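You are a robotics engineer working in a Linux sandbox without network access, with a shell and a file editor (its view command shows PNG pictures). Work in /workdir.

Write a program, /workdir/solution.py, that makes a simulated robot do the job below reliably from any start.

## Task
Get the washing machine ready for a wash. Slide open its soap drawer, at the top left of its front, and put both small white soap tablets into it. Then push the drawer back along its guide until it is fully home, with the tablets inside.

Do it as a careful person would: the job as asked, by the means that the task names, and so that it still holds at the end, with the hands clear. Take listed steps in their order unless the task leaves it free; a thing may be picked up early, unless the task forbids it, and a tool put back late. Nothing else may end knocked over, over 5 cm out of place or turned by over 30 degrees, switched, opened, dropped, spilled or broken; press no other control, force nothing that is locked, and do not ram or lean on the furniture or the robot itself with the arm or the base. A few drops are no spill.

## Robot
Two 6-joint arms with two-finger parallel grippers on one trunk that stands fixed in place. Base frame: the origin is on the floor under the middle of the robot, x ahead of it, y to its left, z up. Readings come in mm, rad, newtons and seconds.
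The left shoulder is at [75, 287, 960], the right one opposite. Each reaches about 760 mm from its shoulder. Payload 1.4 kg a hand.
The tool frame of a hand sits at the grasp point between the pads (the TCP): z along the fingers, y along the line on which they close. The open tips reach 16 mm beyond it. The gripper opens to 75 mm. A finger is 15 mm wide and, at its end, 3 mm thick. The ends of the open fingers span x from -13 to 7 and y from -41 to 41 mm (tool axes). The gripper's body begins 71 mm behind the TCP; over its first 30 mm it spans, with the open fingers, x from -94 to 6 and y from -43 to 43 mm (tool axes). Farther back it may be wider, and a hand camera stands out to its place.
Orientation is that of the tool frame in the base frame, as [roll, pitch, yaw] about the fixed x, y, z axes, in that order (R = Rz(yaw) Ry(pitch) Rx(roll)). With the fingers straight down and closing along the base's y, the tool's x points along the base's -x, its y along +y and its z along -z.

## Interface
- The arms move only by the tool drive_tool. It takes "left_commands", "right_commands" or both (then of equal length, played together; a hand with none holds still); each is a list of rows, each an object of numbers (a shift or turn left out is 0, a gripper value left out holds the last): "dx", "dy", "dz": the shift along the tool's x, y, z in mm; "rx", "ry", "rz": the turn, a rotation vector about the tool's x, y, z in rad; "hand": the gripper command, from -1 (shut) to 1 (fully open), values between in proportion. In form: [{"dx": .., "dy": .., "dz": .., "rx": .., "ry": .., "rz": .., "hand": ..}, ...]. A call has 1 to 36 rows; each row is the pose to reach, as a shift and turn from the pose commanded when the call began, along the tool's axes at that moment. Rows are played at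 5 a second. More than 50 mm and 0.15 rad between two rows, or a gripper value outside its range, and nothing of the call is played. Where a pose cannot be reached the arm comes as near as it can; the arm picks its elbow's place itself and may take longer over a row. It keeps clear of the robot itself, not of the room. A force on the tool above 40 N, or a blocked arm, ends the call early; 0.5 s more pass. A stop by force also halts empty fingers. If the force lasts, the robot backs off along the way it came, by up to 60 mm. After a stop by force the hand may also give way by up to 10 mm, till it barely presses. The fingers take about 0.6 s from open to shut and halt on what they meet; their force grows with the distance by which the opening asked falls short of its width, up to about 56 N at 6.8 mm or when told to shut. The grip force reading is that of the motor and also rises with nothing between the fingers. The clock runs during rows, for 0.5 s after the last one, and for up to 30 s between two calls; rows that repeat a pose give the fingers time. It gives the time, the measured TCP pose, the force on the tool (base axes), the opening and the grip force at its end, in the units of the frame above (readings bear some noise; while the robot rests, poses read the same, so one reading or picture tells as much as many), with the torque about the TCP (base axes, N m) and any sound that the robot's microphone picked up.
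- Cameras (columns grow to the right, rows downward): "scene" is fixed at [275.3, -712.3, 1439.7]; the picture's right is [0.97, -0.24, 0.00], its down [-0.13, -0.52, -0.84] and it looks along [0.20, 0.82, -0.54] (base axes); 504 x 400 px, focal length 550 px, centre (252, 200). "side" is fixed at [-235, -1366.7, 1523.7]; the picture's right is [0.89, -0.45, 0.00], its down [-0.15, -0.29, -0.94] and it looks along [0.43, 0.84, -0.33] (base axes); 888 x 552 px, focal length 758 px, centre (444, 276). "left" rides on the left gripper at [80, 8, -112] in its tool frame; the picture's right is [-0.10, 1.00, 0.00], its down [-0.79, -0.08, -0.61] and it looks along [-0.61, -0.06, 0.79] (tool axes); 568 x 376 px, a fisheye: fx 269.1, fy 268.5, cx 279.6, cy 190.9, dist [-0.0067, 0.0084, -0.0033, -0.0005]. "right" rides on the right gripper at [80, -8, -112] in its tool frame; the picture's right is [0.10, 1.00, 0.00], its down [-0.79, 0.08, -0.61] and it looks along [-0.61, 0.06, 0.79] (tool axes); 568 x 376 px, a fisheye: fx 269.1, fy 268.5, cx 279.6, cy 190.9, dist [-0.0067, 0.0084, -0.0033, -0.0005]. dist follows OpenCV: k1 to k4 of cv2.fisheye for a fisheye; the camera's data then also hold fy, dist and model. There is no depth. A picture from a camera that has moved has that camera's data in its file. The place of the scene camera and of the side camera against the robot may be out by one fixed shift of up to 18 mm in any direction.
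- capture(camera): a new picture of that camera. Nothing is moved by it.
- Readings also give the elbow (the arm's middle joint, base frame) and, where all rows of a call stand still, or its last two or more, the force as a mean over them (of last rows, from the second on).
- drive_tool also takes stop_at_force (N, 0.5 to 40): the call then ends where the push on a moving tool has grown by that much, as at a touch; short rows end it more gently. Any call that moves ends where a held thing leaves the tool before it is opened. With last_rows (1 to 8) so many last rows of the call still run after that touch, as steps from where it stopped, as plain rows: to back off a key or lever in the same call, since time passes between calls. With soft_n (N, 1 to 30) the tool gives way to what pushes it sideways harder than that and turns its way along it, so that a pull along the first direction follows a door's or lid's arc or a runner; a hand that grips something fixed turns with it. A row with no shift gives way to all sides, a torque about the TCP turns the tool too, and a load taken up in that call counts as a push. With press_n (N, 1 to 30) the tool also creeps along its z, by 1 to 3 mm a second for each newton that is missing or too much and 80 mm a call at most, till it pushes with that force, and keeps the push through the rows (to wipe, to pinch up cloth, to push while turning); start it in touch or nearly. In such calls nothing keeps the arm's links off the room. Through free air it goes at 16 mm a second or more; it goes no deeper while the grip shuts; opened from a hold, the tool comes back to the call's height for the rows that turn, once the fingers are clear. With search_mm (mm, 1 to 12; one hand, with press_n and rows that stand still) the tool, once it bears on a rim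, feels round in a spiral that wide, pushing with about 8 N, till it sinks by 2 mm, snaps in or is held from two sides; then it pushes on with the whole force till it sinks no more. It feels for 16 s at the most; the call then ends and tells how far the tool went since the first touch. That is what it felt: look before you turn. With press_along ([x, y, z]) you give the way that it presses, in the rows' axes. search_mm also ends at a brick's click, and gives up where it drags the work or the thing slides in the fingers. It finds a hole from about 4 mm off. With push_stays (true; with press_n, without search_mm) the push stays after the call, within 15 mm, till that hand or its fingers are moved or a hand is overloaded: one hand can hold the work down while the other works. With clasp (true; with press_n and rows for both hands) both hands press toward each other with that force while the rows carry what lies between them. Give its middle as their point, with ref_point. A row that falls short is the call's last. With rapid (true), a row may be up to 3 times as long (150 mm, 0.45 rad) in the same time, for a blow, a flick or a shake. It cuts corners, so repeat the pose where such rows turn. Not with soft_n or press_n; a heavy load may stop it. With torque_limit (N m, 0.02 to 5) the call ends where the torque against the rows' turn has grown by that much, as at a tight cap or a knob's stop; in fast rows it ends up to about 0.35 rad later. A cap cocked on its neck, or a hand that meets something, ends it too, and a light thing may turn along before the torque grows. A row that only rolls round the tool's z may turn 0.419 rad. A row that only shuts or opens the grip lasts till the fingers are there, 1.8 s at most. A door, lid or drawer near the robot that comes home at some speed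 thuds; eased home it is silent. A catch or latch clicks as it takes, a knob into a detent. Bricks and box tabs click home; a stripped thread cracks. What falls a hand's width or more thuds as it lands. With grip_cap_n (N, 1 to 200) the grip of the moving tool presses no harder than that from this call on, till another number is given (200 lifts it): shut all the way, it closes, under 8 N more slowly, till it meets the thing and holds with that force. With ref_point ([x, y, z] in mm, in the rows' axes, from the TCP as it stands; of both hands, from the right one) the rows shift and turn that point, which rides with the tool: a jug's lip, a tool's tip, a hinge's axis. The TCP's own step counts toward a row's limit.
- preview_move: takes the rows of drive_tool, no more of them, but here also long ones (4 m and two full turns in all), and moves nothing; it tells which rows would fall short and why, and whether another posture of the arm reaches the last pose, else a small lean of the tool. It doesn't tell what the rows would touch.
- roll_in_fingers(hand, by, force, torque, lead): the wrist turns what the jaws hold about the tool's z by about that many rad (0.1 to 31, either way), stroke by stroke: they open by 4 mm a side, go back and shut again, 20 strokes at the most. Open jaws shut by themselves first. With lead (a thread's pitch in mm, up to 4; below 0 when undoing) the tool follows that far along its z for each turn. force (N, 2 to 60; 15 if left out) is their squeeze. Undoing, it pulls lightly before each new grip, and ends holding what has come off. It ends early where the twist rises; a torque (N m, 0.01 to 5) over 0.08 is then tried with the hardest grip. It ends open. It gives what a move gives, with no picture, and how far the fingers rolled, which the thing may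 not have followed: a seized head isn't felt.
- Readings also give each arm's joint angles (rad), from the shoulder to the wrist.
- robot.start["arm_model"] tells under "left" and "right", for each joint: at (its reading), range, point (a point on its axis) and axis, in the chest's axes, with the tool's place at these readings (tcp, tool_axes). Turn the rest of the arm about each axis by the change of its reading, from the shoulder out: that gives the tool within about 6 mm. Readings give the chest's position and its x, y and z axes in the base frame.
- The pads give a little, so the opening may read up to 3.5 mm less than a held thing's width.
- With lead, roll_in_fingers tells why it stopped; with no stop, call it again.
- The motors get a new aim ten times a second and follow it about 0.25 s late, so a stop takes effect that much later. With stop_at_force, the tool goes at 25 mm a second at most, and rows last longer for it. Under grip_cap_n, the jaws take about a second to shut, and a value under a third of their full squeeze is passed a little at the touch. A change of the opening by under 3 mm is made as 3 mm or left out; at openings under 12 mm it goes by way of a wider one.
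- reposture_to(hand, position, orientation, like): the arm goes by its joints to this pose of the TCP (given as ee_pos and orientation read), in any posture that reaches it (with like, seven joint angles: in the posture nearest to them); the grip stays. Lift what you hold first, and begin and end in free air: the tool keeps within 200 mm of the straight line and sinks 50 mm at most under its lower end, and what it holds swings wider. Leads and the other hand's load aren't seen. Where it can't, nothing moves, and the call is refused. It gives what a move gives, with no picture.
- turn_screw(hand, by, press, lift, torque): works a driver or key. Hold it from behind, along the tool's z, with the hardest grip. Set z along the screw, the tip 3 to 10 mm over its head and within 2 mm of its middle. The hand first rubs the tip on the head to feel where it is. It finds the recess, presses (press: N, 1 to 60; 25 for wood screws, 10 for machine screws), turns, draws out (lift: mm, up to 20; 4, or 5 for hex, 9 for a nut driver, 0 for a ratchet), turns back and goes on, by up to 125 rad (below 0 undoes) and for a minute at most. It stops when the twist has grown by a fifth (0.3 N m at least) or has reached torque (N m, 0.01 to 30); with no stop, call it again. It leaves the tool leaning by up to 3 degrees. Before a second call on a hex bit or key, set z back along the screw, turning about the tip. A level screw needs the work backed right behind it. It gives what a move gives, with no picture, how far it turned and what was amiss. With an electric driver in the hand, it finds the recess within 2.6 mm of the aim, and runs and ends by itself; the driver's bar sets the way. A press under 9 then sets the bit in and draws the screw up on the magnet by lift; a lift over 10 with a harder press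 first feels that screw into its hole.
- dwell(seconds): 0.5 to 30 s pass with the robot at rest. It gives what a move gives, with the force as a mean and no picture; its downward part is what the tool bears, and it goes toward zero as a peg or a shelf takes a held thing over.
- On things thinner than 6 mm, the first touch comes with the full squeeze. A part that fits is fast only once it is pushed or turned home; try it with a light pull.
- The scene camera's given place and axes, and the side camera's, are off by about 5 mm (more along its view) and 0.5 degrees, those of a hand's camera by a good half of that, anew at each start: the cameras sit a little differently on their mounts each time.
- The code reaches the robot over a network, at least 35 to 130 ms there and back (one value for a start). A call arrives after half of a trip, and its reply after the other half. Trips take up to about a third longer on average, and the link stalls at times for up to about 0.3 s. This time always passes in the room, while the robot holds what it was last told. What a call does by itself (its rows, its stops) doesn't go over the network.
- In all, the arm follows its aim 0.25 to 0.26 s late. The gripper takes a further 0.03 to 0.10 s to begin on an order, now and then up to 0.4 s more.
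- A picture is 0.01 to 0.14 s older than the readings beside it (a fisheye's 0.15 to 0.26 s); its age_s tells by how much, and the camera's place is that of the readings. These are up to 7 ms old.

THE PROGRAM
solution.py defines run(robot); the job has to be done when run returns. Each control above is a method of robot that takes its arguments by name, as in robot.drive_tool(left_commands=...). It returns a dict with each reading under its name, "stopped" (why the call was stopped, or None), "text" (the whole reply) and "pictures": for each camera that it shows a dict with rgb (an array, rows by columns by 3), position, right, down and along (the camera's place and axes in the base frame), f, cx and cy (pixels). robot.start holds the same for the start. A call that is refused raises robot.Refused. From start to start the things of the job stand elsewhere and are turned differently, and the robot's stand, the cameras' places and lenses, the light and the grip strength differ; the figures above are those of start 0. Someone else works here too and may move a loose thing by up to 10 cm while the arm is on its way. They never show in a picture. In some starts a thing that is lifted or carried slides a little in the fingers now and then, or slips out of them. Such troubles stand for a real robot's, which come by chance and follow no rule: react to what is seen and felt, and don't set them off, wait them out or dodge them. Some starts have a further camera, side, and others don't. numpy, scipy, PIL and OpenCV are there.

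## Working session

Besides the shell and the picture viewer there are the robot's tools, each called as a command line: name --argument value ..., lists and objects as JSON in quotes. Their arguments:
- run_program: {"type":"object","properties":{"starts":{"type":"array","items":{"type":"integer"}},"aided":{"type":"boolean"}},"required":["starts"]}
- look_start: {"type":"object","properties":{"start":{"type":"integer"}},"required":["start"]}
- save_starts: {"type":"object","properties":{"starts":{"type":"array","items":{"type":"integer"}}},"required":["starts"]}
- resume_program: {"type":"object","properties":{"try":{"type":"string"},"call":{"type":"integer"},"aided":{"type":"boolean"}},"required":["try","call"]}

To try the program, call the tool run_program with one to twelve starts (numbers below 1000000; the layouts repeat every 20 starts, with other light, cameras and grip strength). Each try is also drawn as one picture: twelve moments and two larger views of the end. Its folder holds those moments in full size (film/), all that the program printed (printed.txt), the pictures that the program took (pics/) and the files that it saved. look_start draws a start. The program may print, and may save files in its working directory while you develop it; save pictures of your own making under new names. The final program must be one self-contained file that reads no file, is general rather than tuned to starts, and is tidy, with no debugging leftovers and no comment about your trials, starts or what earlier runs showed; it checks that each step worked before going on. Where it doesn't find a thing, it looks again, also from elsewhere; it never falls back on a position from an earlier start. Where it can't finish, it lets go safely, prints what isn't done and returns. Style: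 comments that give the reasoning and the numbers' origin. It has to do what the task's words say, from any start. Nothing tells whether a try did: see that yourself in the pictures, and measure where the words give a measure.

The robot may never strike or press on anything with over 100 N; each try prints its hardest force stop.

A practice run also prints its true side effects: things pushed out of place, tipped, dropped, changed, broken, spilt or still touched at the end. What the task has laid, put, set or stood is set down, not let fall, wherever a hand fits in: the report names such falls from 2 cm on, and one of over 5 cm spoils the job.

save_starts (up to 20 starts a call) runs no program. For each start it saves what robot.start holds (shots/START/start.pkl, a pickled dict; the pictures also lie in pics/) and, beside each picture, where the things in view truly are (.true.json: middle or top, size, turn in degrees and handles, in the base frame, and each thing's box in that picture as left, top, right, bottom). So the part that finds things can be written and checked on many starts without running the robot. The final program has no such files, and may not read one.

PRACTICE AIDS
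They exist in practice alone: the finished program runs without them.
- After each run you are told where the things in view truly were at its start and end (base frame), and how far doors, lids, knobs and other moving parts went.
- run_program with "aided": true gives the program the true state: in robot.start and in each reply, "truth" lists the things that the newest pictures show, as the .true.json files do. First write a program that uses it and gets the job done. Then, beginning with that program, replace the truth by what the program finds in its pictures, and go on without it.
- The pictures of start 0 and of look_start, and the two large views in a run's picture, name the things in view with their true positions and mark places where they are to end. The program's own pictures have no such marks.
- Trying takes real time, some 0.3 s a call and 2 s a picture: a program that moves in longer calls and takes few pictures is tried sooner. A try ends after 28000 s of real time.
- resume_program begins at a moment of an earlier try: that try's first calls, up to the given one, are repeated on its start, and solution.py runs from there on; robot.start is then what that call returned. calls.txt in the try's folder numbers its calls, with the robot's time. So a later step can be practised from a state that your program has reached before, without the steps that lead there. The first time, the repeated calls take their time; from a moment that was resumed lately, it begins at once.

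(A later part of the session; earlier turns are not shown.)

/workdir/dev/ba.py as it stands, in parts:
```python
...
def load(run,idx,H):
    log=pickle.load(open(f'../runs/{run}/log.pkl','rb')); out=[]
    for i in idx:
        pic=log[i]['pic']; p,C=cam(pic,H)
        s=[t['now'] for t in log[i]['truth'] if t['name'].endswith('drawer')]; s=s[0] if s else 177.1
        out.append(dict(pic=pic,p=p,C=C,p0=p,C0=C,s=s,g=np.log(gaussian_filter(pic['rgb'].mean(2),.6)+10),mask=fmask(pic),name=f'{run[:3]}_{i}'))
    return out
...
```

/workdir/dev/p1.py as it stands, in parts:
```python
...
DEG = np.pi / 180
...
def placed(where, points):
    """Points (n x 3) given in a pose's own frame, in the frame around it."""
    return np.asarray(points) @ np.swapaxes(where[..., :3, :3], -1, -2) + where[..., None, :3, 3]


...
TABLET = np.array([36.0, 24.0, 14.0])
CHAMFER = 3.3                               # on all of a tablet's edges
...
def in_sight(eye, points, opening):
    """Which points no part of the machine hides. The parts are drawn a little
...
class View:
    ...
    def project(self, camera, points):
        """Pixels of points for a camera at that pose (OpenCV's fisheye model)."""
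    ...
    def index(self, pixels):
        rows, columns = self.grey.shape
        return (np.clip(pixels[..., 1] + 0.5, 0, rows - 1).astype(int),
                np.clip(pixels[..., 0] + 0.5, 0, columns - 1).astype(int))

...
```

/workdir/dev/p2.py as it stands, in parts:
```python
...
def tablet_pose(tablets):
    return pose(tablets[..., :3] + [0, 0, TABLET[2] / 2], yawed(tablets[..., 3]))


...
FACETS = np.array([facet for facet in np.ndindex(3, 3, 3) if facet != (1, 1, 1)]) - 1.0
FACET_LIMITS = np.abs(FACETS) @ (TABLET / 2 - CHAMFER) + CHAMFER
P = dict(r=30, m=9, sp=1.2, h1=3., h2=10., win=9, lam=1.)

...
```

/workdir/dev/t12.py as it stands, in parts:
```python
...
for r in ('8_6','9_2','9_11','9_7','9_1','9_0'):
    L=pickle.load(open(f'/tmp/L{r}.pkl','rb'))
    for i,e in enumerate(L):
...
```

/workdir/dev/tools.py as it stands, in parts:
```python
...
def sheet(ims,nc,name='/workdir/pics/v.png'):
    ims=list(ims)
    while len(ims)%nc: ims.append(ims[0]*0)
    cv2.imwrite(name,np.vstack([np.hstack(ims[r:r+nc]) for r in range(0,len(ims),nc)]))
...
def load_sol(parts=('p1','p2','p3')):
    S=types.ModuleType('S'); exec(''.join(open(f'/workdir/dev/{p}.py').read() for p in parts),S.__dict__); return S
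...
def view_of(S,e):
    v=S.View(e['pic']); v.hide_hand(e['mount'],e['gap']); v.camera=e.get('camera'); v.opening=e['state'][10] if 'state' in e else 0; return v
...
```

View /workdir/pics/v.png

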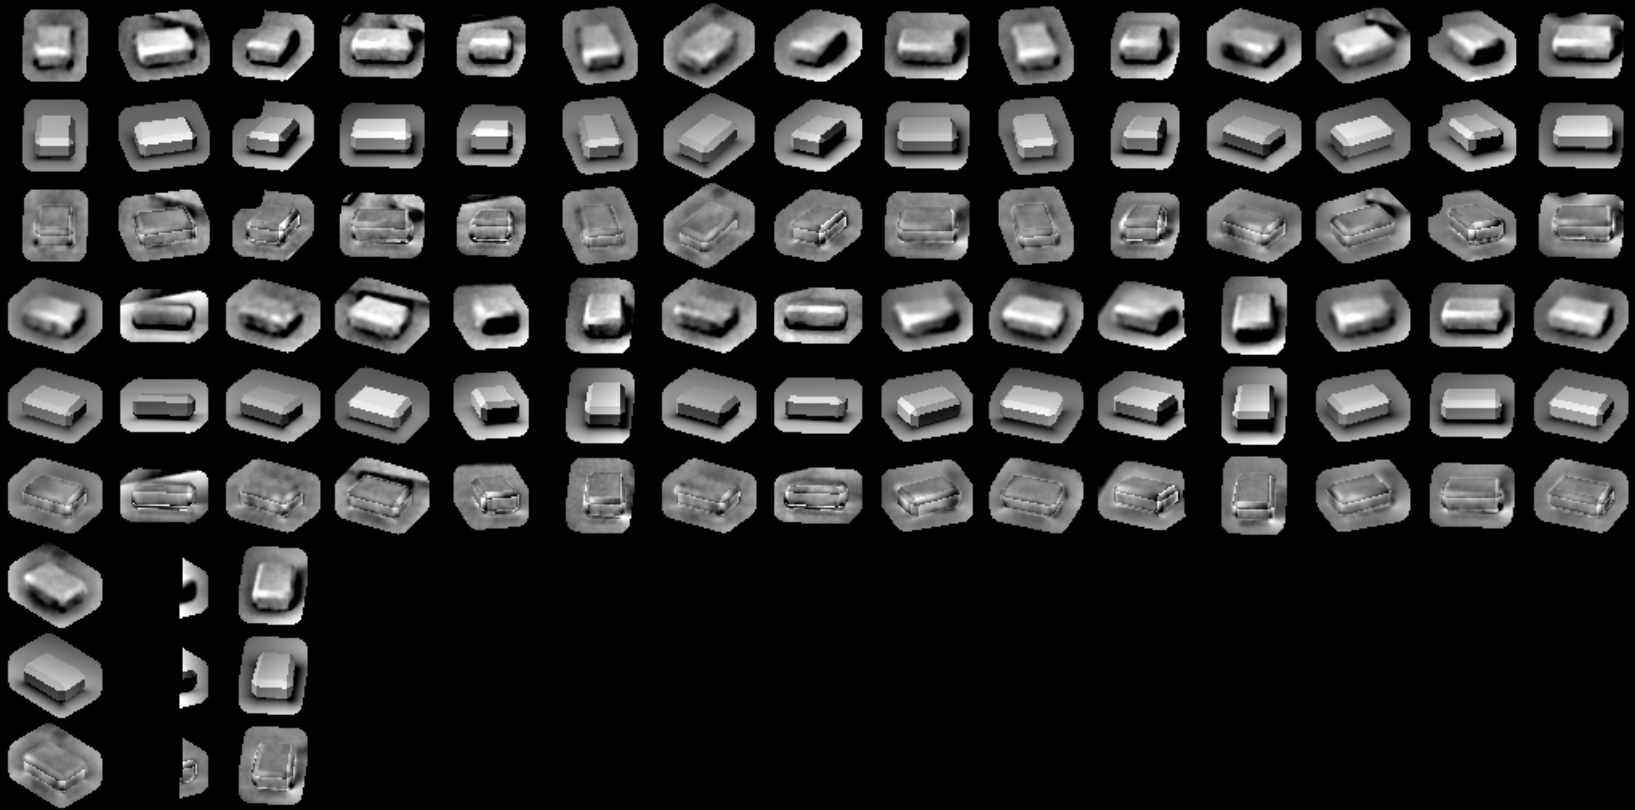

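```bash
cd /workdir/dev; cp p2.py p2_r2.py; python3 - <<'E'
s=open('p2.py').read()
s=s[:s.index('P = dict')]+'''P = dict(h1=4., s0=0.9, s1=0.5, s2=4., m=7, floor=0.006, ridge=0.1, sat=0.06, terms=[0,1,2,3,4,5,6,7])


def shading_terms(tablet, eye, rays):
    """Pictures whose weighted sum is a tablet in any light: its facets by their
    direction, and a soft shadow around it."""
    where = tablet_pose(tablet)
    eye, rays = placed(np.linalg.inv(where), [eye])[0], rays @ where[:3, :3]
    height = FACET_LIMITS - FACETS @ eye
    nearness, front = rays @ FACETS.T / height, height < 0
    hit = nearness[..., front].min(-1) > nearness[..., ~front].max(-1)
    normals = FACETS[front] / np.linalg.norm(FACETS[front], axis=1, keepdims=True)
    x, y, z = np.moveaxis(normals[nearness[..., front].argmin(-1)], -1, 0) * hit
    ground = (eye - rays * (eye[2] + TABLET[2] / 2) / np.minimum(rays[..., 2:], -1))[..., :2]
    core = TABLET[:2] / 2 - CHAMFER
    off = ground - np.clip(ground, -core, core)
    distance = np.linalg.norm(off, axis=-1) + 0.1
    shadow = ~hit * np.exp(-distance / P['h1'])
    return np.stack([hit, z, x, y, np.hypot(x, y), shadow, shadow * off[..., 0] / distance, shadow * off[..., 1] / distance], -1).astype(np.float32), hit


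def blurred(image, width):
    return cv2.GaussianBlur(image, (0, 0), width, borderType=cv2.BORDER_REPLICATE)


def match_tablet(view, place, yaws, reach, spacing, debug=None):
    """The tablet near a place that explains most of the picture's detail there, and that share."""
    eye, middle = view.camera[:3, 3], place + [0, 0, TABLET[2] / 2]
    ahead = (middle - eye) / np.linalg.norm(middle - eye)
    sideways = np.cross(ahead, [0, 0, 1])
    axes = np.array([sideways, np.cross(ahead, sideways)]) / np.linalg.norm(sideways)
    half, more = round(29 / spacing), round(reach / spacing)
    rows, columns = np.mgrid[-half - more:half + more + 1, -half - more:half + more + 1]
    rays = middle - eye + spacing * np.dstack([columns, rows]) @ axes
    pixels = view.project(view.camera, eye + rays)
    level = eye + rays * (place[2] + TABLET[2] - eye[2]) / np.minimum(rays[..., 2:], -1)
    seen = np.float32(view.free[view.index(pixels)] & in_sight(eye, level, view.opening))
    shade = cv2.remap(view.grey, np.float32(pixels), None, cv2.INTER_LINEAR)
    fine, broad = P['s1'] / spacing, P['s2'] / spacing
    detail = seen * (blurred(shade, fine) - blurred(shade * seen, broad) / (blurred(seen, broad) + 1e-3))
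    detail = P['sat'] * np.arcsinh(detail / P['sat'])
    pixel = np.linalg.norm(middle - eye) / view.picture["f"] / spacing
    best = (-1, None)
    for yaw in yaws:
        terms, hit = shading_terms(np.r_[place, yaw], eye, rays[more:-more, more:-more])
        terms = terms[..., P['terms']]
        window = np.float32(cv2.distanceTransform(np.uint8(~hit), cv2.DIST_L2, 3) * spacing < P['m'])
        terms = (blurred(terms, np.hypot(fine, P['s0'] * pixel)) - blurred(terms, np.hypot(broad, P['s0'] * pixel))) * window[..., None]
        flat = terms.reshape(-1, terms.shape[2])
        sums = np.dstack([cv2.matchTemplate(detail, term, cv2.TM_CCORR) for term in cv2.split(terms)])
        gram = flat.T @ flat
        weights = sums @ np.linalg.inv(gram + P['ridge'] * np.diag(np.diag(gram)))
        total = cv2.matchTemplate(detail ** 2 + P['floor'] ** 2, window, cv2.TM_CCORR)
        share = (sums * weights).sum(-1) / total
        row, column = np.unravel_index(share.argmax(), share.shape)
        if share.max() > best[0]:
            ray = rays[half + row, half + column]
            best = share.max(), np.r_[(eye + ray * (middle[2] - eye[2]) / min(ray[2], -1))[:2], place[2], yaw]
            if debug is not None: debug[:] = [detail[row:row + 2 * half + 1, column:column + 2 * half + 1] * window, terms @ weights[row, column], weights[row, column]]
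    return best
'''
open('p2.py','w').write(s)
E
cat > t13.py <<'E'
from tools import *
np.set_printoptions(precision=2)
S=load_sol(); ims=[]; C=[]; R=[]
for a in sys.argv[1:]: k,x=a.split('='); S.P[k]=eval(x)
t0=time.time()
for r in ('8_6','9_2','9_11','9_7','9_1','9_0'):
    L=pickle.load(open(f'/tmp/L{r}.pkl','rb'))
    for i,e in enumerate(L):
        if e['side']!='right' or not e['finds'] or e['finds'][0][0]!=850 or e['match']<.3: continue
        v=view_of(S,e)
        for t in e['tabs']:
            if abs(t[2]-850)>1 or not v.free[v.index(v.project(v.camera,t[None,:3]))][0]: continue
            dbg=[]; sc,b=S.match_tablet(v,t[:3],np.arange(0,np.pi,np.pi/24),6,1.,dbg); C.append(dbg[2])
            wrong=S.match_tablet(v,t[:3],t[3]+np.radians([45,67,90,112,135]),8,1.)[0]
            R.append([sc,sc-wrong,*(b[:2]-t[:2]),((b[3]-t[3])*57.3+90)%180-90])
            col=[cv2.resize(np.uint8(np.clip(128+val*1000,0,255))[6:-6],None,fx=1.6,fy=1.6) for val in (dbg[0],dbg[1],dbg[0]-dbg[1])]
            cv2.putText(col[0],'%.2f %.0f'%(sc,R[-1][4]),(0,10),0,.4,255,1)
            if i in (4,6,11,13): ims.append(np.vstack(col))
R=np.array(R); print(sys.argv[1:],len(R),'score',np.percentile(R[:,0],[0,10,50]),'margin',np.percentile(R[:,1],[0,10,50]),'rms',np.sqrt((R[:,2:]**2).mean(0)),'t %.0f'%(time.time()-t0))
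if len(sys.argv)==1: print(np.mean(C,0),np.std(C,0)); sheet(ims,16)
E
python3 t13.py
```

```text
[] 57 score [0.44 0.47 0.57] margin [0.03 0.09 0.17] rms [1.89 1.87 3.41] t 8
[-0.09  0.18 -0.08 -0.02 -0.   -0.13  0.02  0.02] [0.04 0.04 0.07 0.1  0.03 0.08 0.1  0.08]
```

View /workdir/pics/v.png

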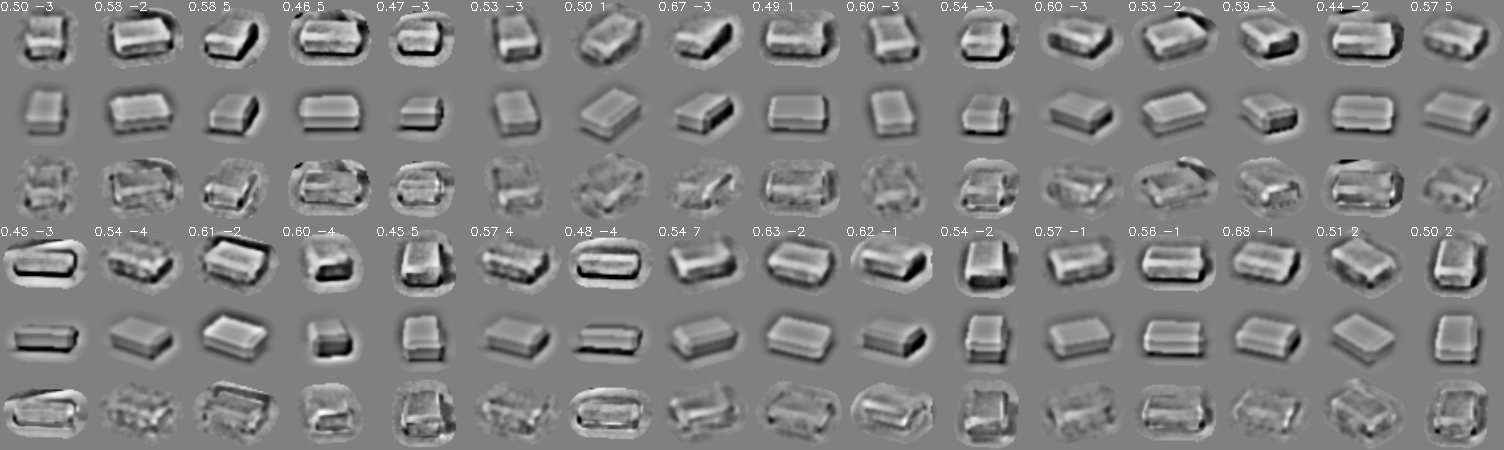

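```bash
cd /workdir/dev; python3 - <<'E'
s=open('p2.py').read()
s=s.replace("shadow * off[..., 1] / distance], -1)","shadow * off[..., 1] / distance, z * np.hypot(x, y), z < 0, z * x, z * y, (z > 0) * np.hypot(x, y), x * x], -1)")
s+='''

def find_tablets(view, level, area, least=0.15):
    u, d = np.meshgrid(*(np.linspace(a, b, 2 * int((b - a) / 36) + 3)[1::2] for a, b in (area[:2], area[2:])))
    places = np.c_[u.ravel(), d.ravel(), np.full(u.size, level)]
    places = places[view.free[view.index(view.project(view.camera, places))]]
    rough = [match_tablet(view, place, np.arange(0, np.pi, 20 * DEG), 18, 1.5) for place in places]
    found = []
    for share, tablet in sorted(rough, key=lambda match: -match[0])[:12]:
        if all(np.linalg.norm(tablet[:2] - other[:2]) > 20 for other in found) and area[0] < tablet[0] < area[1] and area[2] < tablet[1] < area[3]:
            share2, tablet = match_tablet(view, tablet[:3], np.arange(0, np.pi, 7.5 * DEG), 6, 1.0)
            found.append(np.r_[tablet, share2, share])
    return found
'''
open('p2.py','w').write(s)
E
cat > t14.py <<'E'
from tools import *
np.set_printoptions(precision=2)
cv2.setNumThreads(1)
S=load_sol()
for a in sys.argv[1:]: k,x=a.split('='); S.P[k]=eval(x)
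errs=[];fp=[];ims=[]; t0=time.time(); miss=0
for r in ('8_6','9_2','9_11','9_7','9_1','9_0'):
    L=pickle.load(open(f'/tmp/L{r}.pkl','rb'))
    for i,e in enumerate(L):
        if e['side']!='right' or not e['finds'] or e['finds'][0][0]!=850: continue
        v=view_of(S,e); level,area,_=e['finds'][0]; tabs=[t for t in e['tabs'] if abs(t[2]-850)<3]
        if area[1]-area[0]<100: continue
        got=S.find_tablets(v,level,area); o=[]; miss+=len(tabs)
        for g in got:
            dd=[np.linalg.norm(g[:2]-t[:2]) for t in tabs]
            if dd and min(dd)<15:
                t=tabs[np.argmin(dd)]; er=np.r_[g[:2]-t[:2],((g[3]-t[3])*57.3+90)%180-90,g[4],g[5]]; errs.append(er); miss-=1
            else: fp.append(np.r_[g[4],g[5],g[:2].round()])
errs=np.array(errs); fp=np.array(fp); print(sys.argv[1:],len(errs),'miss',miss,'rms',np.sqrt((errs[:,:3]**2).mean(0)),'true',np.sort(errs[:,3])[:3],np.sort(errs[:,4])[:2],'false',fp[np.argsort(-fp[:,0])[:3]].round(2).tolist(),'%.0f'%(time.time()-t0))
E
export OMP_NUM_THREADS=1; printf '%s\n' "terms=[0,1,2,3,4,5,6,7]" "terms=[0,1,2,3,5,12]" "terms=[0,1,2,3,5,6,7,9,12]" "terms=[0,1,2,3,5,9,10,11,12]" "terms=[0,1,2,3,5,9,12] ridge=0.02" "terms=[0,1,2,3,5,9,12] ridge=0.02 s2=2.5" "terms=[0,1,2,3,5,9,12] ridge=0.02 s1=1" "terms=[0,1,2,3,5,9,12] ridge=0.02 m=12" | xargs -P2 -L1 sh -c 'python3 t13.py "$@"; python3 t14.py "$@"' _
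```

```text
['terms=[0,1,2,3,5,12]'] 57 score [0.44 0.47 0.58] margin [0.04 0.13 0.2 ] rms [1.84 1.8  3.46] t 8
['terms=[0,1,2,3,4,5,6,7]'] 57 score [0.44 0.47 0.57] margin [0.03 0.09 0.17] rms [1.89 1.87 3.41] t 9
['terms=[0,1,2,3,5,12]'] 20 miss 0 rms [0.78 1.46 4.05] true [0.52 0.54 0.54] [0.45 0.47] false [[0.59, 0.56, 284.0, 119.0], [0.58, 0.56, 250.0, 120.0], [0.57, 0.55, 265.0, 123.0]] 41
['terms=[0,1,2,3,4,5,6,7]'] 11 miss 9 rms [1.1  1.46 3.28] true [0.56 0.57 0.57] [0.52 0.52] false [[0.68, 0.6, 75.0, 137.0], [0.66, 0.61, 76.0, 141.0], [0.66, 0.6, 197.0, 133.0]] 45Traceback (most recent call last):
  File "/workdir/dev/t13.py", line 13, in <module>
    dbg=[]; sc,b=S.match_tablet(v,t[:3],np.arange(0,np.pi,np.pi/24),6,1.,dbg); C.append(dbg[2])
                 ~~~~~~~~~~~~~~^^^^^^^^^^^^^^^^^^^^^^^^^^^^^^^^^^^^^^^^^^^^^^
  File "<string>", line 506, in match_tablet
    ainv = _umath_linalg.inv(a, signature=signature)
    raise LinAlgError("Singular matrix")
numpy.linalg.LinAlgError: Singular matrix
Traceback (most recent call last):
  File "/workdir/dev/t14.py", line 13, in <module>
    got=S.find_tablets(v,level,area); o=[]; miss+=len(tabs)
  File "<string>", line 521, in find_tablets
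  File "<string>", line 506, in match_tablet
numpy.linalg.LinAlgError: Singular matrix
Traceback (most recent call last):
  File "/workdir/dev/t13.py", line 13, in <module>
    dbg=[]; sc,b=S.match_tablet(v,t[:3],np.arange(0,np.pi,np.pi/24),6,1.,dbg); C.append(dbg[2])
                 ~~~~~~~~~~~~~~^^^^^^^^^^^^^^^^^^^^^^^^^^^^^^^^^^^^^^^^^^^^^^
  File "<string>", line 506, in match_tablet
numpy.linalg.LinAlgError: Singular matrix
Traceback (most recent call last):
  File "/workdir/dev/t14.py", line 13, in <module>
    got=S.find_tablets(v,level,area); o=[]; miss+=len(tabs)
  File "<string>", line 521, in find_tablets
  File "<string>", line 506, in match_tablet
numpy.linalg.LinAlgError: Singular matrix
Traceback (most recent call last):
  File "/workdir/dev/t13.py", line 13, in <module>
    dbg=[]; sc,b=S.match_tablet(v,t[:3],np.arange(0,np.pi,np.pi/24),6,1.,dbg); C.append(dbg[2])
                 ~~~~~~~~~~~~~~^^^^^^^^^^^^^^^^^^^^^^^^^^^^^^^^^^^^^^^^^^^^^^
  File "<string>", line 506, in match_tablet
numpy.linalg.LinAlgError: Singular matrix
Traceback (most recent call last):
  File "/workdir/dev/t13.py", line 13, in <module>
    dbg=[]; sc,b=S.match_tablet(v,t[:3],np.arange(0,np.pi,np.pi/24),6,1.,dbg); C.append(dbg[2])
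                 ~~~~~~~~~~~~~~^^^^^^^^^^^^^^^^^^^^^^^^^^^^^^^^^^^^^^^^^^^^^^
  File "<string>", line 506, in match_tablet
numpy.linalg.LinAlgError: Singular matrix
Traceback (most recent call last):
  File "/workdir/dev/t14.py", line 13, in <module>
    got=S.find_tablets(v,level,area); o=[]; miss+=len(tabs)
  File "<string>", line 521, in find_tablets
  File "<string>", line 506, in match_tablet
numpy.linalg.LinAlgError: Singular matrix
Traceback (most recent call last):
  File "/workdir/dev/t14.py", line 13, in <module>
    got=S.find_tablets(v,level,area); o=[]; miss+=len(tabs)
  File "<string>", line 521, in find_tablets
  File "<string>", line 506, in match_tablet
numpy.linalg.LinAlgError: Singular matrix
Traceback (most recent call last):
  File "/workdir/dev/t13.py", line 13, in <module>
    dbg=[]; sc,b=S.match_tablet(v,t[:3],np.arange(0,np.pi,np.pi/24),6,1.,dbg); C.append(dbg[2])
                 ~~~~~~~~~~~~~~^^^^^^^^^^^^^^^^^^^^^^^^^^^^^^^^^^^^^^^^^^^^^^
  File "<string>", line 506, in match_tablet
numpy.linalg.LinAlgError: Singular matrix
Traceback (most recent call last):
  File "/workdir/dev/t13.py", line 13, in <module>
    dbg=[]; sc,b=S.match_tablet(v,t[:3],np.arange(0,np.pi,np.pi/24),6,1.,dbg); C.append(dbg[2])
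                 ~~~~~~~~~~~~~~^^^^^^^^^^^^^^^^^^^^^^^^^^^^^^^^^^^^^^^^^^^^^^
  File "<string>", line 506, in match_tablet
numpy.linalg.LinAlgError: Singular matrix
Traceback (most recent call last):
  File "/workdir/dev/t14.py", line 13, in <module>
    got=S.find_tablets(v,level,area); o=[]; miss+=len(tabs)
  File "<string>", line 521, in find_tablets
  File "<string>", line 506, in match_tablet
numpy.linalg.LinAlgError: Singular matrix
Traceback (most recent call last):
  File "/workdir/dev/t14.py", line 13, in <module>
    got=S.find_tablets(v,level,area); o=[]; miss+=len(tabs)
  File "<string>", line 521, in find_tablets
  File "<string>", line 506, in match_tablet
numpy.linalg.LinAlgError: Singular matrix
```

```bash
cd /workdir/dev; python3 - <<'E'
s=open('p2.py').read()
a=s.index("    best = (-1, None)"); b=s.index("def find_tablets")
s=s[:a]+'''    inner = np.s_[more:-more, more:-more]
    cuts = np.lib.stride_tricks.sliding_window_view(detail, (2 * half + 1,) * 2).reshape((2 * more + 1) ** 2, -1)
    halves = np.stack([rows < 0, rows > 0, columns < 0, columns > 0], -1)[inner].reshape(-1, 4)
    best = (-1, None)
    for yaw in yaws:
        terms, hit = shading_terms(np.r_[place, yaw], eye, rays[inner])
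        terms = terms[..., P['terms']]
        near = cv2.distanceTransform(np.uint8(~hit), cv2.DIST_L2, 3).ravel() * spacing < P['m']
        terms = blurred(terms, np.hypot(fine, P['s0'] * pixel)) - blurred(terms, np.hypot(broad, P['s0'] * pixel))
        terms, found, parts = terms.reshape(len(near), -1)[near], cuts[:, near], np.float32(halves[near])
        gram = terms.T @ terms
        weights = found @ terms @ np.linalg.inv(gram + np.diag(P['ridge'] * np.diag(gram) + 0.01))
        grain = P['floor'] ** 2 * parts.sum(0)
        shares = 1 - ((found - weights @ terms.T) ** 2 @ parts + grain) / (found ** 2 @ parts + grain)
        share = P['mix'] * shares.min(1) + (1 - P['mix']) * shares.mean(1)
        if share.max() > best[0]:
            row, column = divmod(share.argmax(), 2 * more + 1)
            ray = rays[half + row, half + column]
            best = share.max(), np.r_[(eye + ray * (middle[2] - eye[2]) / min(ray[2], -1))[:2], place[2], yaw]
            if debug is not None:
                m = np.zeros(len(near)); m[near] = terms @ weights[share.argmax()]
                debug[:] = [(cuts[share.argmax()] * near).reshape(hit.shape), m.reshape(hit.shape), weights[share.argmax()]]
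    return best


'''+s[b:]
s=s.replace("ridge=0.1,","ridge=0.02, mix=0.7,").replace("terms=[0,1,2,3,4,5,6,7]","terms=[0,1,2,3,5,12]")
open('p2.py','w').write(s)
E
export OMP_NUM_THREADS=1; printf '%s\n' "mix=0.7" "mix=1" "terms=[0,1,2,3,5,6,7,9,12]" "terms=[0,1,2,3,5,9,10,11,12]" "terms=[0,1,2,3,5,9,12]" "s2=2.5" "s1=1" "m=4" "m=11" "s2=7" | xargs -P2 -L1 sh -c 'echo "$(python3 t13.py "$@" 2>&1 | tail -1; python3 t14.py "$@" 2>&1 | tail -1)"' _
```

```text
['mix=0.7'] 57 score [0.33 0.47 0.62] margin [0.02 0.15 0.3 ] rms [1.87 1.71 3.9 ] t 5
['mix=0.7'] 20 miss 0 rms [0.95 1.42 5.06] true [0.51 0.53 0.53] [0.41 0.48] false [[0.49, 0.54, 224.0, 113.0], [0.49, 0.51, 170.0, 117.0], [0.48, 0.5, 220.0, 125.0]] 31
['mix=1'] 57 score [0.3  0.44 0.6 ] margin [-0.01  0.14  0.31] rms [ 2.26  4.89 12.08] t 5
['mix=1'] 20 miss 0 rms [1.01 1.43 5.11] true [0.5  0.51 0.51] [0.4  0.47] false [[0.48, 0.5, 170.0, 117.0], [0.48, 0.52, 220.0, 112.0], [0.46, 0.45, 208.0, 113.0]] 36
['terms=[0,1,2,3,5,6,7,9,12]'] 57 score [0.37 0.48 0.64] margin [-0.01  0.11  0.28] rms [ 2.18  4.88 12.23] t 5
['terms=[0,1,2,3,5,6,7,9,12]'] 20 miss 0 rms [0.88 1.34 4.45] true [0.53 0.55 0.57] [0.48 0.49] false [[0.53, 0.51, 250.0, 119.0], [0.52, 0.47, 263.0, 121.0], [0.51, 0.62, 221.0, 114.0]] 35
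['terms=[0,1,2,3,5,9,10,11,12]'] 57 score [0.34 0.48 0.63] margin [-0.03  0.1   0.27] rms [2.29 2.   3.46] t 5
['terms=[0,1,2,3,5,9,10,11,12]'] 20 miss 0 rms [1.77 1.69 4.63] true [0.54 0.56 0.6 ] [0.5 0.5] false [[0.6, 0.55, 263.0, 122.0], [0.59, 0.59, 251.0, 120.0], [0.57, 0.52, 83.0, 119.0]] 34
['terms=[0,1,2,3,5,9,12]'] 57 score [0.33 0.47 0.63] margin [-0.01  0.14  0.28] rms [2.03 1.66 4.06] t 6
['terms=[0,1,2,3,5,9,12]'] 20 miss 0 rms [0.86 1.32 4.34] true [0.53 0.54 0.56] [0.48 0.49] false [[0.55, 0.5, 249.0, 120.0], [0.52, 0.53, 219.0, 124.0], [0.52, 0.63, 224.0, 121.0]] 34
['s2=2.5'] 57 score [0.29 0.38 0.51] margin [0.   0.18 0.3 ] rms [2.03 1.77 3.31] t 5
['s2=2.5'] 20 miss 0 rms [0.72 1.3  3.59] true [0.37 0.39 0.45] [0.28 0.28] false [[0.4, 0.24, 260.0, 113.0], [0.39, 0.35, 207.0, 113.0], [0.39, 0.29, 236.0, 115.0]] 32
['m=4'] 57 score [0.44 0.56 0.66] margin [0.03 0.17 0.31] rms [1.84 1.74 3.56] t 4
['m=4'] 20 miss 0 rms [0.86 1.36 5.15] true [0.51 0.55 0.59] [0.44 0.5 ] false [[0.59, 0.5, -88.0, 131.0], [0.56, 0.56, 172.0, 117.0], [0.55, 0.5, -90.0, 74.0]] 25
['s1=1'] 57 score [0.37 0.49 0.65] margin [-0.03  0.14  0.3 ] rms [ 2.02  4.92 11.89] t 5
['s1=1'] 20 miss 0 rms [0.96 1.43 5.02] true [0.55 0.56 0.59] [0.48 0.54] false [[0.53, 0.6, 222.0, 114.0], [0.53, 0.44, 264.0, 123.0], [0.52, 0.55, 170.0, 117.0]] 32
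['s2=7'] 57 score [0.36 0.55 0.7 ] margin [-0.01  0.07  0.24] rms [ 1.87  4.89 12.25] t 5
['s2=7'] 20 miss 0 rms [1.1  1.63 5.93] true [0.66 0.66 0.66] [0.59 0.61] false [[0.67, 0.7, 218.0, 125.0], [0.65, 0.61, 277.0, 96.0], [0.64, 0.6, 264.0, 122.0]] 31
['m=11'] 57 score [0.25 0.35 0.56] margin [-0.    0.09  0.28] rms [2.03 1.72 4.26] t 6
['m=11'] 20 miss 0 rms [0.87 1.29 5.06] true [0.44 0.5  0.5 ] [0.37 0.41] false [[0.43, 0.46, 221.0, 114.0], [0.43, 0.37, 263.0, 122.0], [0.42, 0.45, 220.0, 125.0]] 37
```

```bash
cd /workdir/dev; cat > t15.py <<'E'
from tools import *
np.set_printoptions(precision=2)
cv2.setNumThreads(1)
S=load_sol(); F=[]; ims=[]
for r in ('8_6','9_2','9_11','9_7','9_1','9_0'):
    L=pickle.load(open(f'/tmp/L{r}.pkl','rb'))
    for i,e in enumerate(L):
        if e['side']!='right' or not e['finds'] or e['finds'][0][0]!=850 or e['match']<.3: continue
        v=view_of(S,e); level,area,_=e['finds'][0]; tabs=[t for t in e['tabs'] if abs(t[2]-850)<3]
        got=S.find_tablets(v,level,(-97,300,33,230))
        for g in got:
            dd=[np.linalg.norm(g[:2]-t[:2]) for t in tabs]; dbg=[]
            sc,_=S.match_tablet(v,g[:3],[g[3]],1,1.,dbg); a,m,w=dbg
            win=cv2.erode(np.uint8(a!=0),np.ones((3,3)))>0
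            ga=np.array(np.gradient(S.blurred(a,1.)))[:,win]; gm=np.array(np.gradient(S.blurred(m,1.)))[:,win]; ev,V=np.linalg.eigh(ga@ga.T); x,y=V[:,0]@ga,V[:,0]@gm
            F.append([bool(dd and min(dd)<12),sc,x@y/np.sqrt(x@x*(y@y)),np.sqrt(ev[0]/ev[1]),x.std()*100,*w,*g[:2]]); ims.append(np.uint8(np.clip(128+np.vstack([a,m])*1000,0,255)))
F=np.array(F); T=F[:,0]>0; pickle.dump((F,ims),open('/tmp/F.pkl','wb'))
print(T.sum(),(~T).sum()); print(np.percentile(F[T],[0,10,50,90,100],axis=0)); k=~T&(F[:,1]>.33); print(k.sum()); print(np.percentile(F[k],[0,10,50,90,100],axis=0))
o=[i for i in np.argsort(-F[:,1]) if not T[i]][:28]+[i for i in np.argsort(F[:,1]) if T[i]][:14]
out=[]
for i in o:
    a=cv2.resize(ims[i],None,fx=2,fy=2); cv2.putText(a,'%d %.2f %.2f'%tuple(F[i,:3]),(0,10),0,.4,255,1); cv2.putText(a,'%d %d'%tuple(F[i,-2:]),(0,122),0,.4,255,1); out.append(a)
sheet(out,14)
E
python3 t15.py
```

```text
55 163
[[  1.     0.41   0.44   0.39   0.66  -0.26  -0.19  -0.48  -0.28  -0.5   -0.01 -19.56  48.38]
 [  1.     0.46   0.66   0.59   0.92  -0.19   0.13  -0.19  -0.17  -0.28   0.   -16.04  60.22]
 [  1.     0.62   0.77   0.73   1.05  -0.15   0.22  -0.08  -0.07  -0.16   0.04   7.38  67.2 ]
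 [  1.     0.7    0.82   0.83   1.33  -0.04   0.29   0.02   0.14  -0.08   0.09 100.22  98.18]
 [  1.     0.75   0.86   0.96   1.49   0.21   0.38   0.13   0.22   0.02   0.13 120.23 102.54]]
152
[[  0.     0.33  -0.17   0.11   0.15  -0.19  -0.16  -0.16  -0.21  -0.35  -0.28 -95.92  45.64]
 [  0.     0.36   0.02   0.16   0.21  -0.09  -0.09  -0.1   -0.18   0.01  -0.19 -91.53  62.76]
 [  0.     0.44   0.17   0.22   0.26  -0.04  -0.01  -0.03  -0.11   0.08  -0.14 -77.8  113.68]
 [  0.     0.53   0.32   0.31   0.39   0.11   0.02   0.02   0.15   0.16   0.08 224.78 183.76]
 [  0.     0.6    0.67   0.72   0.97   0.21   0.17   0.16   0.32   0.22   0.19 295.22 225.42]]
```

View /workdir/pics/v.png

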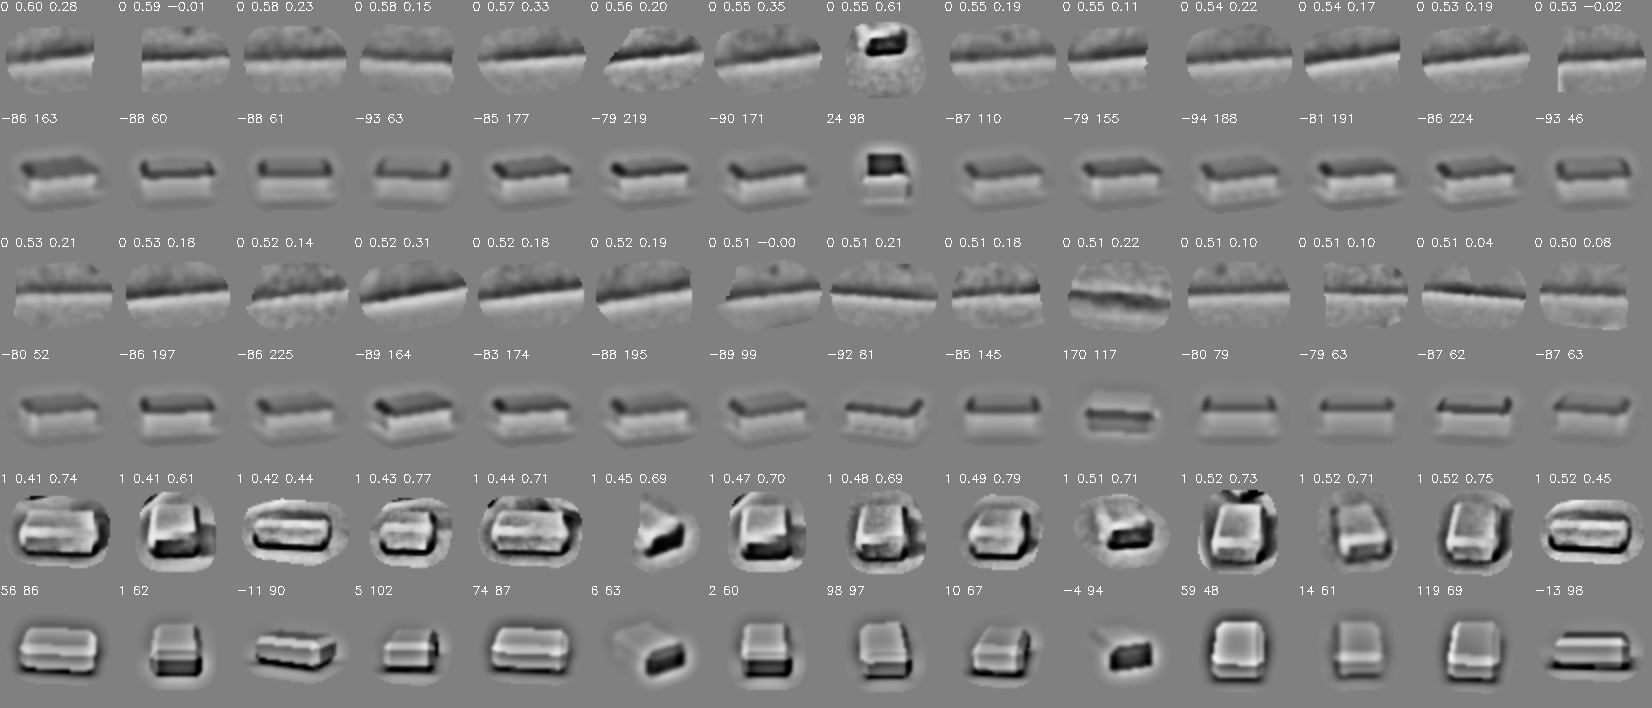

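```bash
cd /workdir/dev; python3 - <<'E'
s=open('p2.py').read()
a=s.index("    return np.stack([hit, z"); b=s.index("def blurred")
s=s[:a]+'''    typical = 0.22 * z - 0.15 * hit + P['ch'] * (z > 0) * np.hypot(x, y) - 0.16 * shadow
    return np.stack([typical, x, y, hit, shadow * off[..., 0] / distance, shadow * off[..., 1] / distance, shadow, z], -1).astype(np.float32), hit


'''+s[b:]
s=s.replace("terms=[0,1,2,3,5,12]","terms=[0,1,2], ch=0.04, low=0.7")
s=s.replace("np.diag(P['ridge'] * np.diag(gram) + 0.01))\n","np.diag(P['ridge'] * np.diag(gram) + 0.001))\n        weights[:, 0] = np.maximum(weights[:, 0], P['low'])\n")
open('p2.py','w').write(s)
E
cat > t14.py <<'E'
from tools import *
np.set_printoptions(precision=2)
cv2.setNumThreads(1)
S=load_sol()
for a in sys.argv[1:]: k,x=a.split('='); S.P[k]=eval(x)
errs=[];fp=[];ims=[]; t0=time.time(); miss=0
for r in ('8_6','9_2','9_11','9_7','9_1','9_0'):
    L=pickle.load(open(f'/tmp/L{r}.pkl','rb'))
    for i,e in enumerate(L):
        if e['side']!='right' or not e['finds'] or e['finds'][0][0]!=850 or e['match']<.3: continue
        v=view_of(S,e); level,area,_=e['finds'][0]; tabs=[t for t in e['tabs'] if abs(t[2]-850)<3]
        if area[1]-area[0]<100 and i%3: continue
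        got=S.find_tablets(v,level,(-97,300,33,230)); o=[]; miss+=len(tabs)
        for g in got:
            dd=[np.linalg.norm(g[:2]-t[:2]) for t in tabs]
            if dd and min(dd)<15:
                t=tabs[np.argmin(dd)]; er=np.r_[g[:2]-t[:2],((g[3]-t[3])*57.3+90)%180-90,g[4],g[5]]; errs.append(er); miss-=1
            else: fp.append(np.r_[g[4],g[5],g[:2].round()])
errs=np.array(errs); fp=np.array(fp); print('   ',len(errs),'miss',miss,'rms',np.sqrt((errs[:,:3]**2).mean(0)),'true',np.sort(errs[:,3])[:3],np.sort(errs[:,4])[:2],'false',fp[np.argsort(-fp[:,0])[:3]].round(2).tolist(),'%.0f'%(time.time()-t0))
E
export OMP_NUM_THREADS=1; printf '%s\n' "mix=0.7" "mix=0" "terms=[0,1,2,3] mix=0.3" "terms=[0,1,2,4,5] mix=0.3"  "m=4 mix=0.3" "m=4 mix=0.3 s2=3" "m=4 mix=0.3 s1=0.8 low=1" "m=4 mix=0.3 sat=0.03 low=0.6" | xargs -P2 -L1 sh -c 'echo "$(python3 t13.py "$@" 2>&1 | tail -1; python3 t14.py "$@" 2>&1 | tail -1)"' _
```

```text
['mix=0'] 57 score [0.4  0.51 0.63] margin [0.06 0.2  0.31] rms [1.51 1.68 3.16] t 4
    35 miss 1 rms [1.23 1.39 3.85] true [0.43 0.46 0.49] [0.34 0.35] false [[0.47, 0.49, 221.0, 123.0], [0.44, 0.49, 222.0, 121.0], [0.43, 0.4, 261.0, 120.0]] 35
['mix=0.7'] 57 score [0.19 0.43 0.57] margin [0.02 0.21 0.33] rms [ 1.88  1.8  10.84] t 4
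    36 miss 0 rms [1.35 2.74 6.01] true [0.12 0.32 0.36] [0.01 0.29] false [[0.42, 0.46, 227.0, 123.0], [0.4, 0.39, 222.0, 119.0], [0.37, 0.39, 262.0, 119.0]] 37
['terms=[0,1,2,3]', 'mix=0.3'] 57 score [0.41 0.49 0.63] margin [0.07 0.19 0.32] rms [1.42 1.64 3.38] t 4
    35 miss 1 rms [1.33 1.63 3.78] true [0.41 0.47 0.48] [0.38 0.4 ] false [[0.51, 0.53, 222.0, 126.0], [0.5, 0.5, 221.0, 121.0], [0.49, 0.44, 262.0, 122.0]] 37
['terms=[0,1,2,4,5]', 'mix=0.3'] 57 score [0.34 0.47 0.62] margin [0.04 0.21 0.34] rms [ 1.88  1.71 11.74] t 4
    35 miss 1 rms [1.38 1.57 4.33] true [0.37 0.44 0.47] [0.35 0.36] false [[0.45, 0.48, 226.0, 123.0], [0.43, 0.43, 263.0, 119.0], [0.43, 0.47, 223.0, 119.0]] 38
['m=4', 'mix=0.3'] 57 score [0.36 0.54 0.64] margin [0.07 0.24 0.35] rms [ 1.92  1.74 10.83] t 4
    35 miss 1 rms [1.29 1.47 3.86] true [0.42 0.46 0.52] [0.36 0.39] false [[0.49, 0.55, 226.0, 123.0], [0.46, 0.51, 223.0, 119.0], [0.42, 0.44, 173.0, 125.0]] 30
['m=4', 'mix=0.3', 's2=3'] 57 score [0.3  0.48 0.58] margin [0.06 0.24 0.35] rms [ 2.06  1.83 10.61] t 3
    35 miss 1 rms [1.25 1.35 3.66] true [0.37 0.39 0.39] [0.29 0.32] false [[0.35, 0.4, 226.0, 123.0], [0.31, 0.35, 221.0, 119.0], [0.29, 0.27, 173.0, 125.0]] 31
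['m=4', 'mix=0.3', 's1=0.8', 'low=1'] 57 score [0.23 0.57 0.67] margin [0.   0.26 0.39] rms [ 2.06  1.8  14.17] t 4
    35 miss 1 rms [1.09 1.49 3.89] true [0.46 0.54 0.56] [0.43 0.43] false [[0.5, 0.58, 225.0, 123.0], [0.45, 0.54, 222.0, 121.0], [0.38, 0.39, 261.0, 120.0]] 32
['m=4', 'mix=0.3', 'sat=0.03', 'low=0.6'] 57 score [0.33 0.53 0.63] margin [0.07 0.23 0.36] rms [ 1.98  1.72 10.86] t 3
    35 miss 1 rms [1.35 1.47 3.86] true [0.4  0.44 0.52] [0.33 0.38] false [[0.49, 0.56, 226.0, 123.0], [0.45, 0.53, 223.0, 119.0], [0.44, 0.46, 173.0, 125.0]] 28
```

```bash
cd /workdir/dev; python3 - <<'E'
s=open('p2.py').read()
s=s[:s.index('P = dict')]+'''

def tablet_pictures(tablet, eye, rays):
    """Three pictures that add up to a tablet's log brightness in any light: its looks
    in even light, and what light along either of its axes adds. Also where it is."""
    where = tablet_pose(tablet)
    eye, rays = placed(np.linalg.inv(where), [eye])[0], rays @ where[:3, :3]
    height = FACET_LIMITS - FACETS @ eye
    nearness, front = rays @ FACETS.T / height, height < 0
    hit = nearness[..., front].min(-1) > nearness[..., ~front].max(-1)
    normals = FACETS[front] / np.linalg.norm(FACETS[front], axis=1, keepdims=True)
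    x, y, z = np.moveaxis(normals[nearness[..., front].argmin(-1)], -1, 0) * hit
    ground = (eye - rays * (eye[2] + TABLET[2] / 2) / np.minimum(rays[..., 2:], -1))[..., :2]
    distance = np.linalg.norm(np.maximum(np.abs(ground) - TABLET[:2] / 2 + CHAMFER, 0), axis=-1)
    # Measured on tablets: the top is 7 % brighter than the machine, the sides are 11 %
    # darker, and so is a soft shadow that fades within some 4 mm.
    even = np.where(hit, 0.22 * z - 0.15 + 0.04 * (z > 0) * np.hypot(x, y), -0.16 * np.exp(-distance / 4))
    return np.float32(np.stack([even, x, y], -1)), hit


def blurred(image, width):
    return cv2.GaussianBlur(image, (0, 0), width, borderType=cv2.BORDER_REPLICATE)


def ends_agree(found, expected, near):
    """How well two patches correlate along the direction in which the first changes
    least. A straight edge can pass for a tablet's side, but it has no ends."""
    found, expected = (np.array(np.gradient(blurred(patch, 1)))[:, near] for patch in (found, expected))
    least = np.linalg.eigh(found @ found.T)[1][:, 0]
    a, b = least @ found, least @ expected
    return max(a @ b, 0) / (np.linalg.norm(a) * np.linalg.norm(b) + 1e-9)


P = dict(s1=0.8, s2=4, m=5, low=0.8, floor=0.006, sat=0.06)


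def match_tablet(view, place, yaws, reach, spacing):
    """The best tablet within reach of a place (mm, across the line of sight), and its
    likeness: the share of the detail that it explains, times the agreement of its ends."""
    eye, middle = view.camera[:3, 3], place + [0, 0, TABLET[2] / 2]
    ahead = (middle - eye) / np.linalg.norm(middle - eye)
    sideways = np.cross(ahead, [0, 0, 1])
    axes = np.array([sideways, np.cross(ahead, sideways)]) / np.linalg.norm(sideways)
    half, more = round(28 / spacing), round(reach / spacing)
    rows, columns = np.mgrid[-half - more:half + more + 1, -half - more:half + more + 1]
    rays = middle - eye + spacing * np.dstack([columns, rows]) @ axes

    def at_height(z):
        return eye + rays * (z - eye[2]) / np.minimum(rays[..., 2:], -1)

    pixels = view.project(view.camera, eye + rays)
    seen = np.float32(view.free[view.index(pixels)] & in_sight(eye, at_height(place[2] + TABLET[2]), view.opening))
    shade = cv2.remap(view.grey, np.float32(pixels), None, cv2.INTER_LINEAR)
    # Only detail between about 1 and 4 mm counts: finer is grain, broader is other things' shadow.
    fine, broad = P['s1'] / spacing, P['s2'] / spacing
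    detail = seen * (blurred(shade, fine) - blurred(shade * seen, broad) / (blurred(seen, broad) + 1e-3))
    detail = P['sat'] * np.arcsinh(detail / P['sat'])
    cuts = np.lib.stride_tricks.sliding_window_view(detail, (2 * half + 1,) * 2).reshape(-1, 2 * half + 1, 2 * half + 1)
    places = at_height(middle[2])[half:-half, half:-half, :2].reshape(-1, 2)
    lens = 0.9 * np.linalg.norm(middle - eye) / view.picture["f"] / spacing
    matches = []
    for yaw in yaws:
        pictures, hit = tablet_pictures(np.r_[place, yaw], eye, rays[more:-more, more:-more])
        pictures = blurred(pictures, np.hypot(fine, lens)) - blurred(pictures, np.hypot(broad, lens))
        near = cv2.distanceTransform(np.uint8(~hit), cv2.DIST_L2, 3) * spacing < P['m']
        terms, found = pictures[near], cuts[:, near]
        weights = found @ terms @ np.linalg.inv(terms.T @ terms + 0.01 * np.eye(3, dtype=np.float32))
        # No light makes a tablet much fainter than that.
        weights[:, 0] = np.maximum(weights[:, 0], P['low'])
        grain = P['floor'] ** 2
        shares = 1 - (np.square(found - weights @ terms.T).mean(1) + grain) / (np.square(found).mean(1) + grain)
        best = shares.argmax()
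        likeness = shares[best] * ends_agree(cuts[best], pictures @ weights[best], near)
        matches.append((likeness, np.r_[places[best], place[2], yaw]))
    return max(matches, key=lambda match: match[0])


def find_tablets(view, level, area, least=0.1):
    """The tablets that lie at a level within an area (least and most u, then d), likest first."""
    u, d = np.meshgrid(*(np.linspace(a, b, 2 * int((b - a) / 36) + 3)[1::2] for a, b in (area[:2], area[2:])))
    places = np.c_[u.ravel(), d.ravel(), np.full(u.size, level)]
    places = places[view.free[view.index(view.project(view.camera, places))]]
    rough = [match_tablet(view, place, np.arange(0, np.pi, 20 * DEG), 18, 1.5) for place in places]
    fine = [match_tablet(view, tablet[:3], np.arange(0, np.pi, 7.5 * DEG), 6, 1.0)
            for likeness, tablet in rough if likeness > least / 2]
    found = []
    for likeness, tablet in sorted(fine, key=lambda match: -match[0]):
        if (likeness > least and area[0] < tablet[0] < area[1] and area[2] < tablet[1] < area[3]
                and all(np.linalg.norm(tablet[:2] - other[:2]) > 20 for other in found)):
            found.append(np.r_[tablet, likeness, 0])
    return found
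'''
open('p2.py','w').write(s)
E
cat > t13.py <<'E'
from tools import *
np.set_printoptions(precision=2)
S=load_sol(); R=[]
for a in sys.argv[1:]: k,x=a.split('='); S.P[k]=eval(x)
t0=time.time()
for r in ('8_6','9_2','9_11','9_7','9_1','9_0'):
    L=pickle.load(open(f'/tmp/L{r}.pkl','rb'))
    for i,e in enumerate(L):
        if e['side']!='right' or not e['finds'] or e['finds'][0][0]!=850 or e['match']<.3: continue
        v=view_of(S,e)
        for t in e['tabs']:
            if abs(t[2]-850)>1 or not v.free[v.index(v.project(v.camera,t[None,:3]))][0]: continue
            sc,b=S.match_tablet(v,t[:3],np.arange(0,np.pi,np.pi/24),6,1.)
            wrong=S.match_tablet(v,t[:3],t[3]+np.radians([45,67,90,112,135]),8,1.)[0]
            R.append([sc,sc-wrong,*(b[:2]-t[:2]),((b[3]-t[3])*57.3+90)%180-90])
R=np.array(R); print(sys.argv[1:],len(R),'score',np.percentile(R[:,0],[0,10,50]),'margin',np.percentile(R[:,1],[0,10,50]),'rms',np.sqrt((R[:,2:]**2).mean(0)),'t %.0f'%(time.time()-t0))
E
export OMP_NUM_THREADS=1; printf '%s\n' "m=5" "m=3" "low=0.6" "s2=3" "s2=5.5" "sat=0.03 low=0.6"  | xargs -P2 -L1 sh -c 'echo "$(python3 t13.py "$@" 2>&1 | tail -1; python3 t14.py "$@" 2>&1 | tail -1)"' _
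```

```text
['m=3'] 57 score [0.35 0.43 0.56] margin [0.09 0.2  0.3 ] rms [1.68 1.85 3.56] t 3
    36 miss 0 rms [1.38 1.8  4.51] true [0.13 0.34 0.41] [0. 0.] false [[0.27, 0.0, 264.0, 122.0], [0.26, 0.0, 259.0, 126.0], [0.26, 0.0, 221.0, 126.0]] 39
['m=5'] 57 score [0.31 0.42 0.54] margin [0.1  0.19 0.3 ] rms [1.56 1.65 3.49] t 4
    36 miss 0 rms [1.32 1.71 4.51] true [0.15 0.27 0.38] [0. 0.] false [[0.25, 0.0, 270.0, 126.0], [0.23, 0.0, 259.0, 126.0], [0.22, 0.0, 221.0, 126.0]] 44
['s2=3'] 57 score [0.25 0.34 0.47] margin [0.1  0.19 0.28] rms [1.68 1.67 3.19] t 4
    36 miss 0 rms [1.47 1.45 3.82] true [0.19 0.21 0.31] [0. 0.] false [[0.19, 0.0, 270.0, 126.0], [0.16, 0.0, 265.0, 124.0], [0.16, 0.0, 220.0, 128.0]] 35
['low=0.6'] 57 score [0.31 0.42 0.54] margin [0.1  0.19 0.3 ] rms [1.59 1.65 3.61] t 4
    36 miss 0 rms [1.23 1.78 4.5 ] true [0.25 0.27 0.38] [0. 0.] false [[0.25, 0.0, 270.0, 126.0], [0.24, 0.0, 284.0, 119.0], [0.24, 0.0, 173.0, 134.0]] 46
['s2=5.5'] 57 score [0.38 0.47 0.61] margin [0.11 0.19 0.3 ] rms [1.42 1.83 3.97] t 3
    35 miss 1 rms [1.09 1.63 4.46] true [0.35 0.42 0.5 ] [0. 0.] false [[0.31, 0.0, 259.0, 126.0], [0.3, 0.0, 264.0, 122.0], [0.25, 0.0, 172.0, 126.0]] 39
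['sat=0.03', 'low=0.6'] 57 score [0.29 0.39 0.52] margin [0.1  0.19 0.29] rms [1.56 1.65 3.58] t 3
    36 miss 0 rms [1.26 1.68 4.5 ] true [0.12 0.24 0.35] [0. 0.] false [[0.23, 0.0, 270.0, 126.0], [0.22, 0.0, 173.0, 126.0], [0.21, 0.0, 259.0, 126.0]] 43
```

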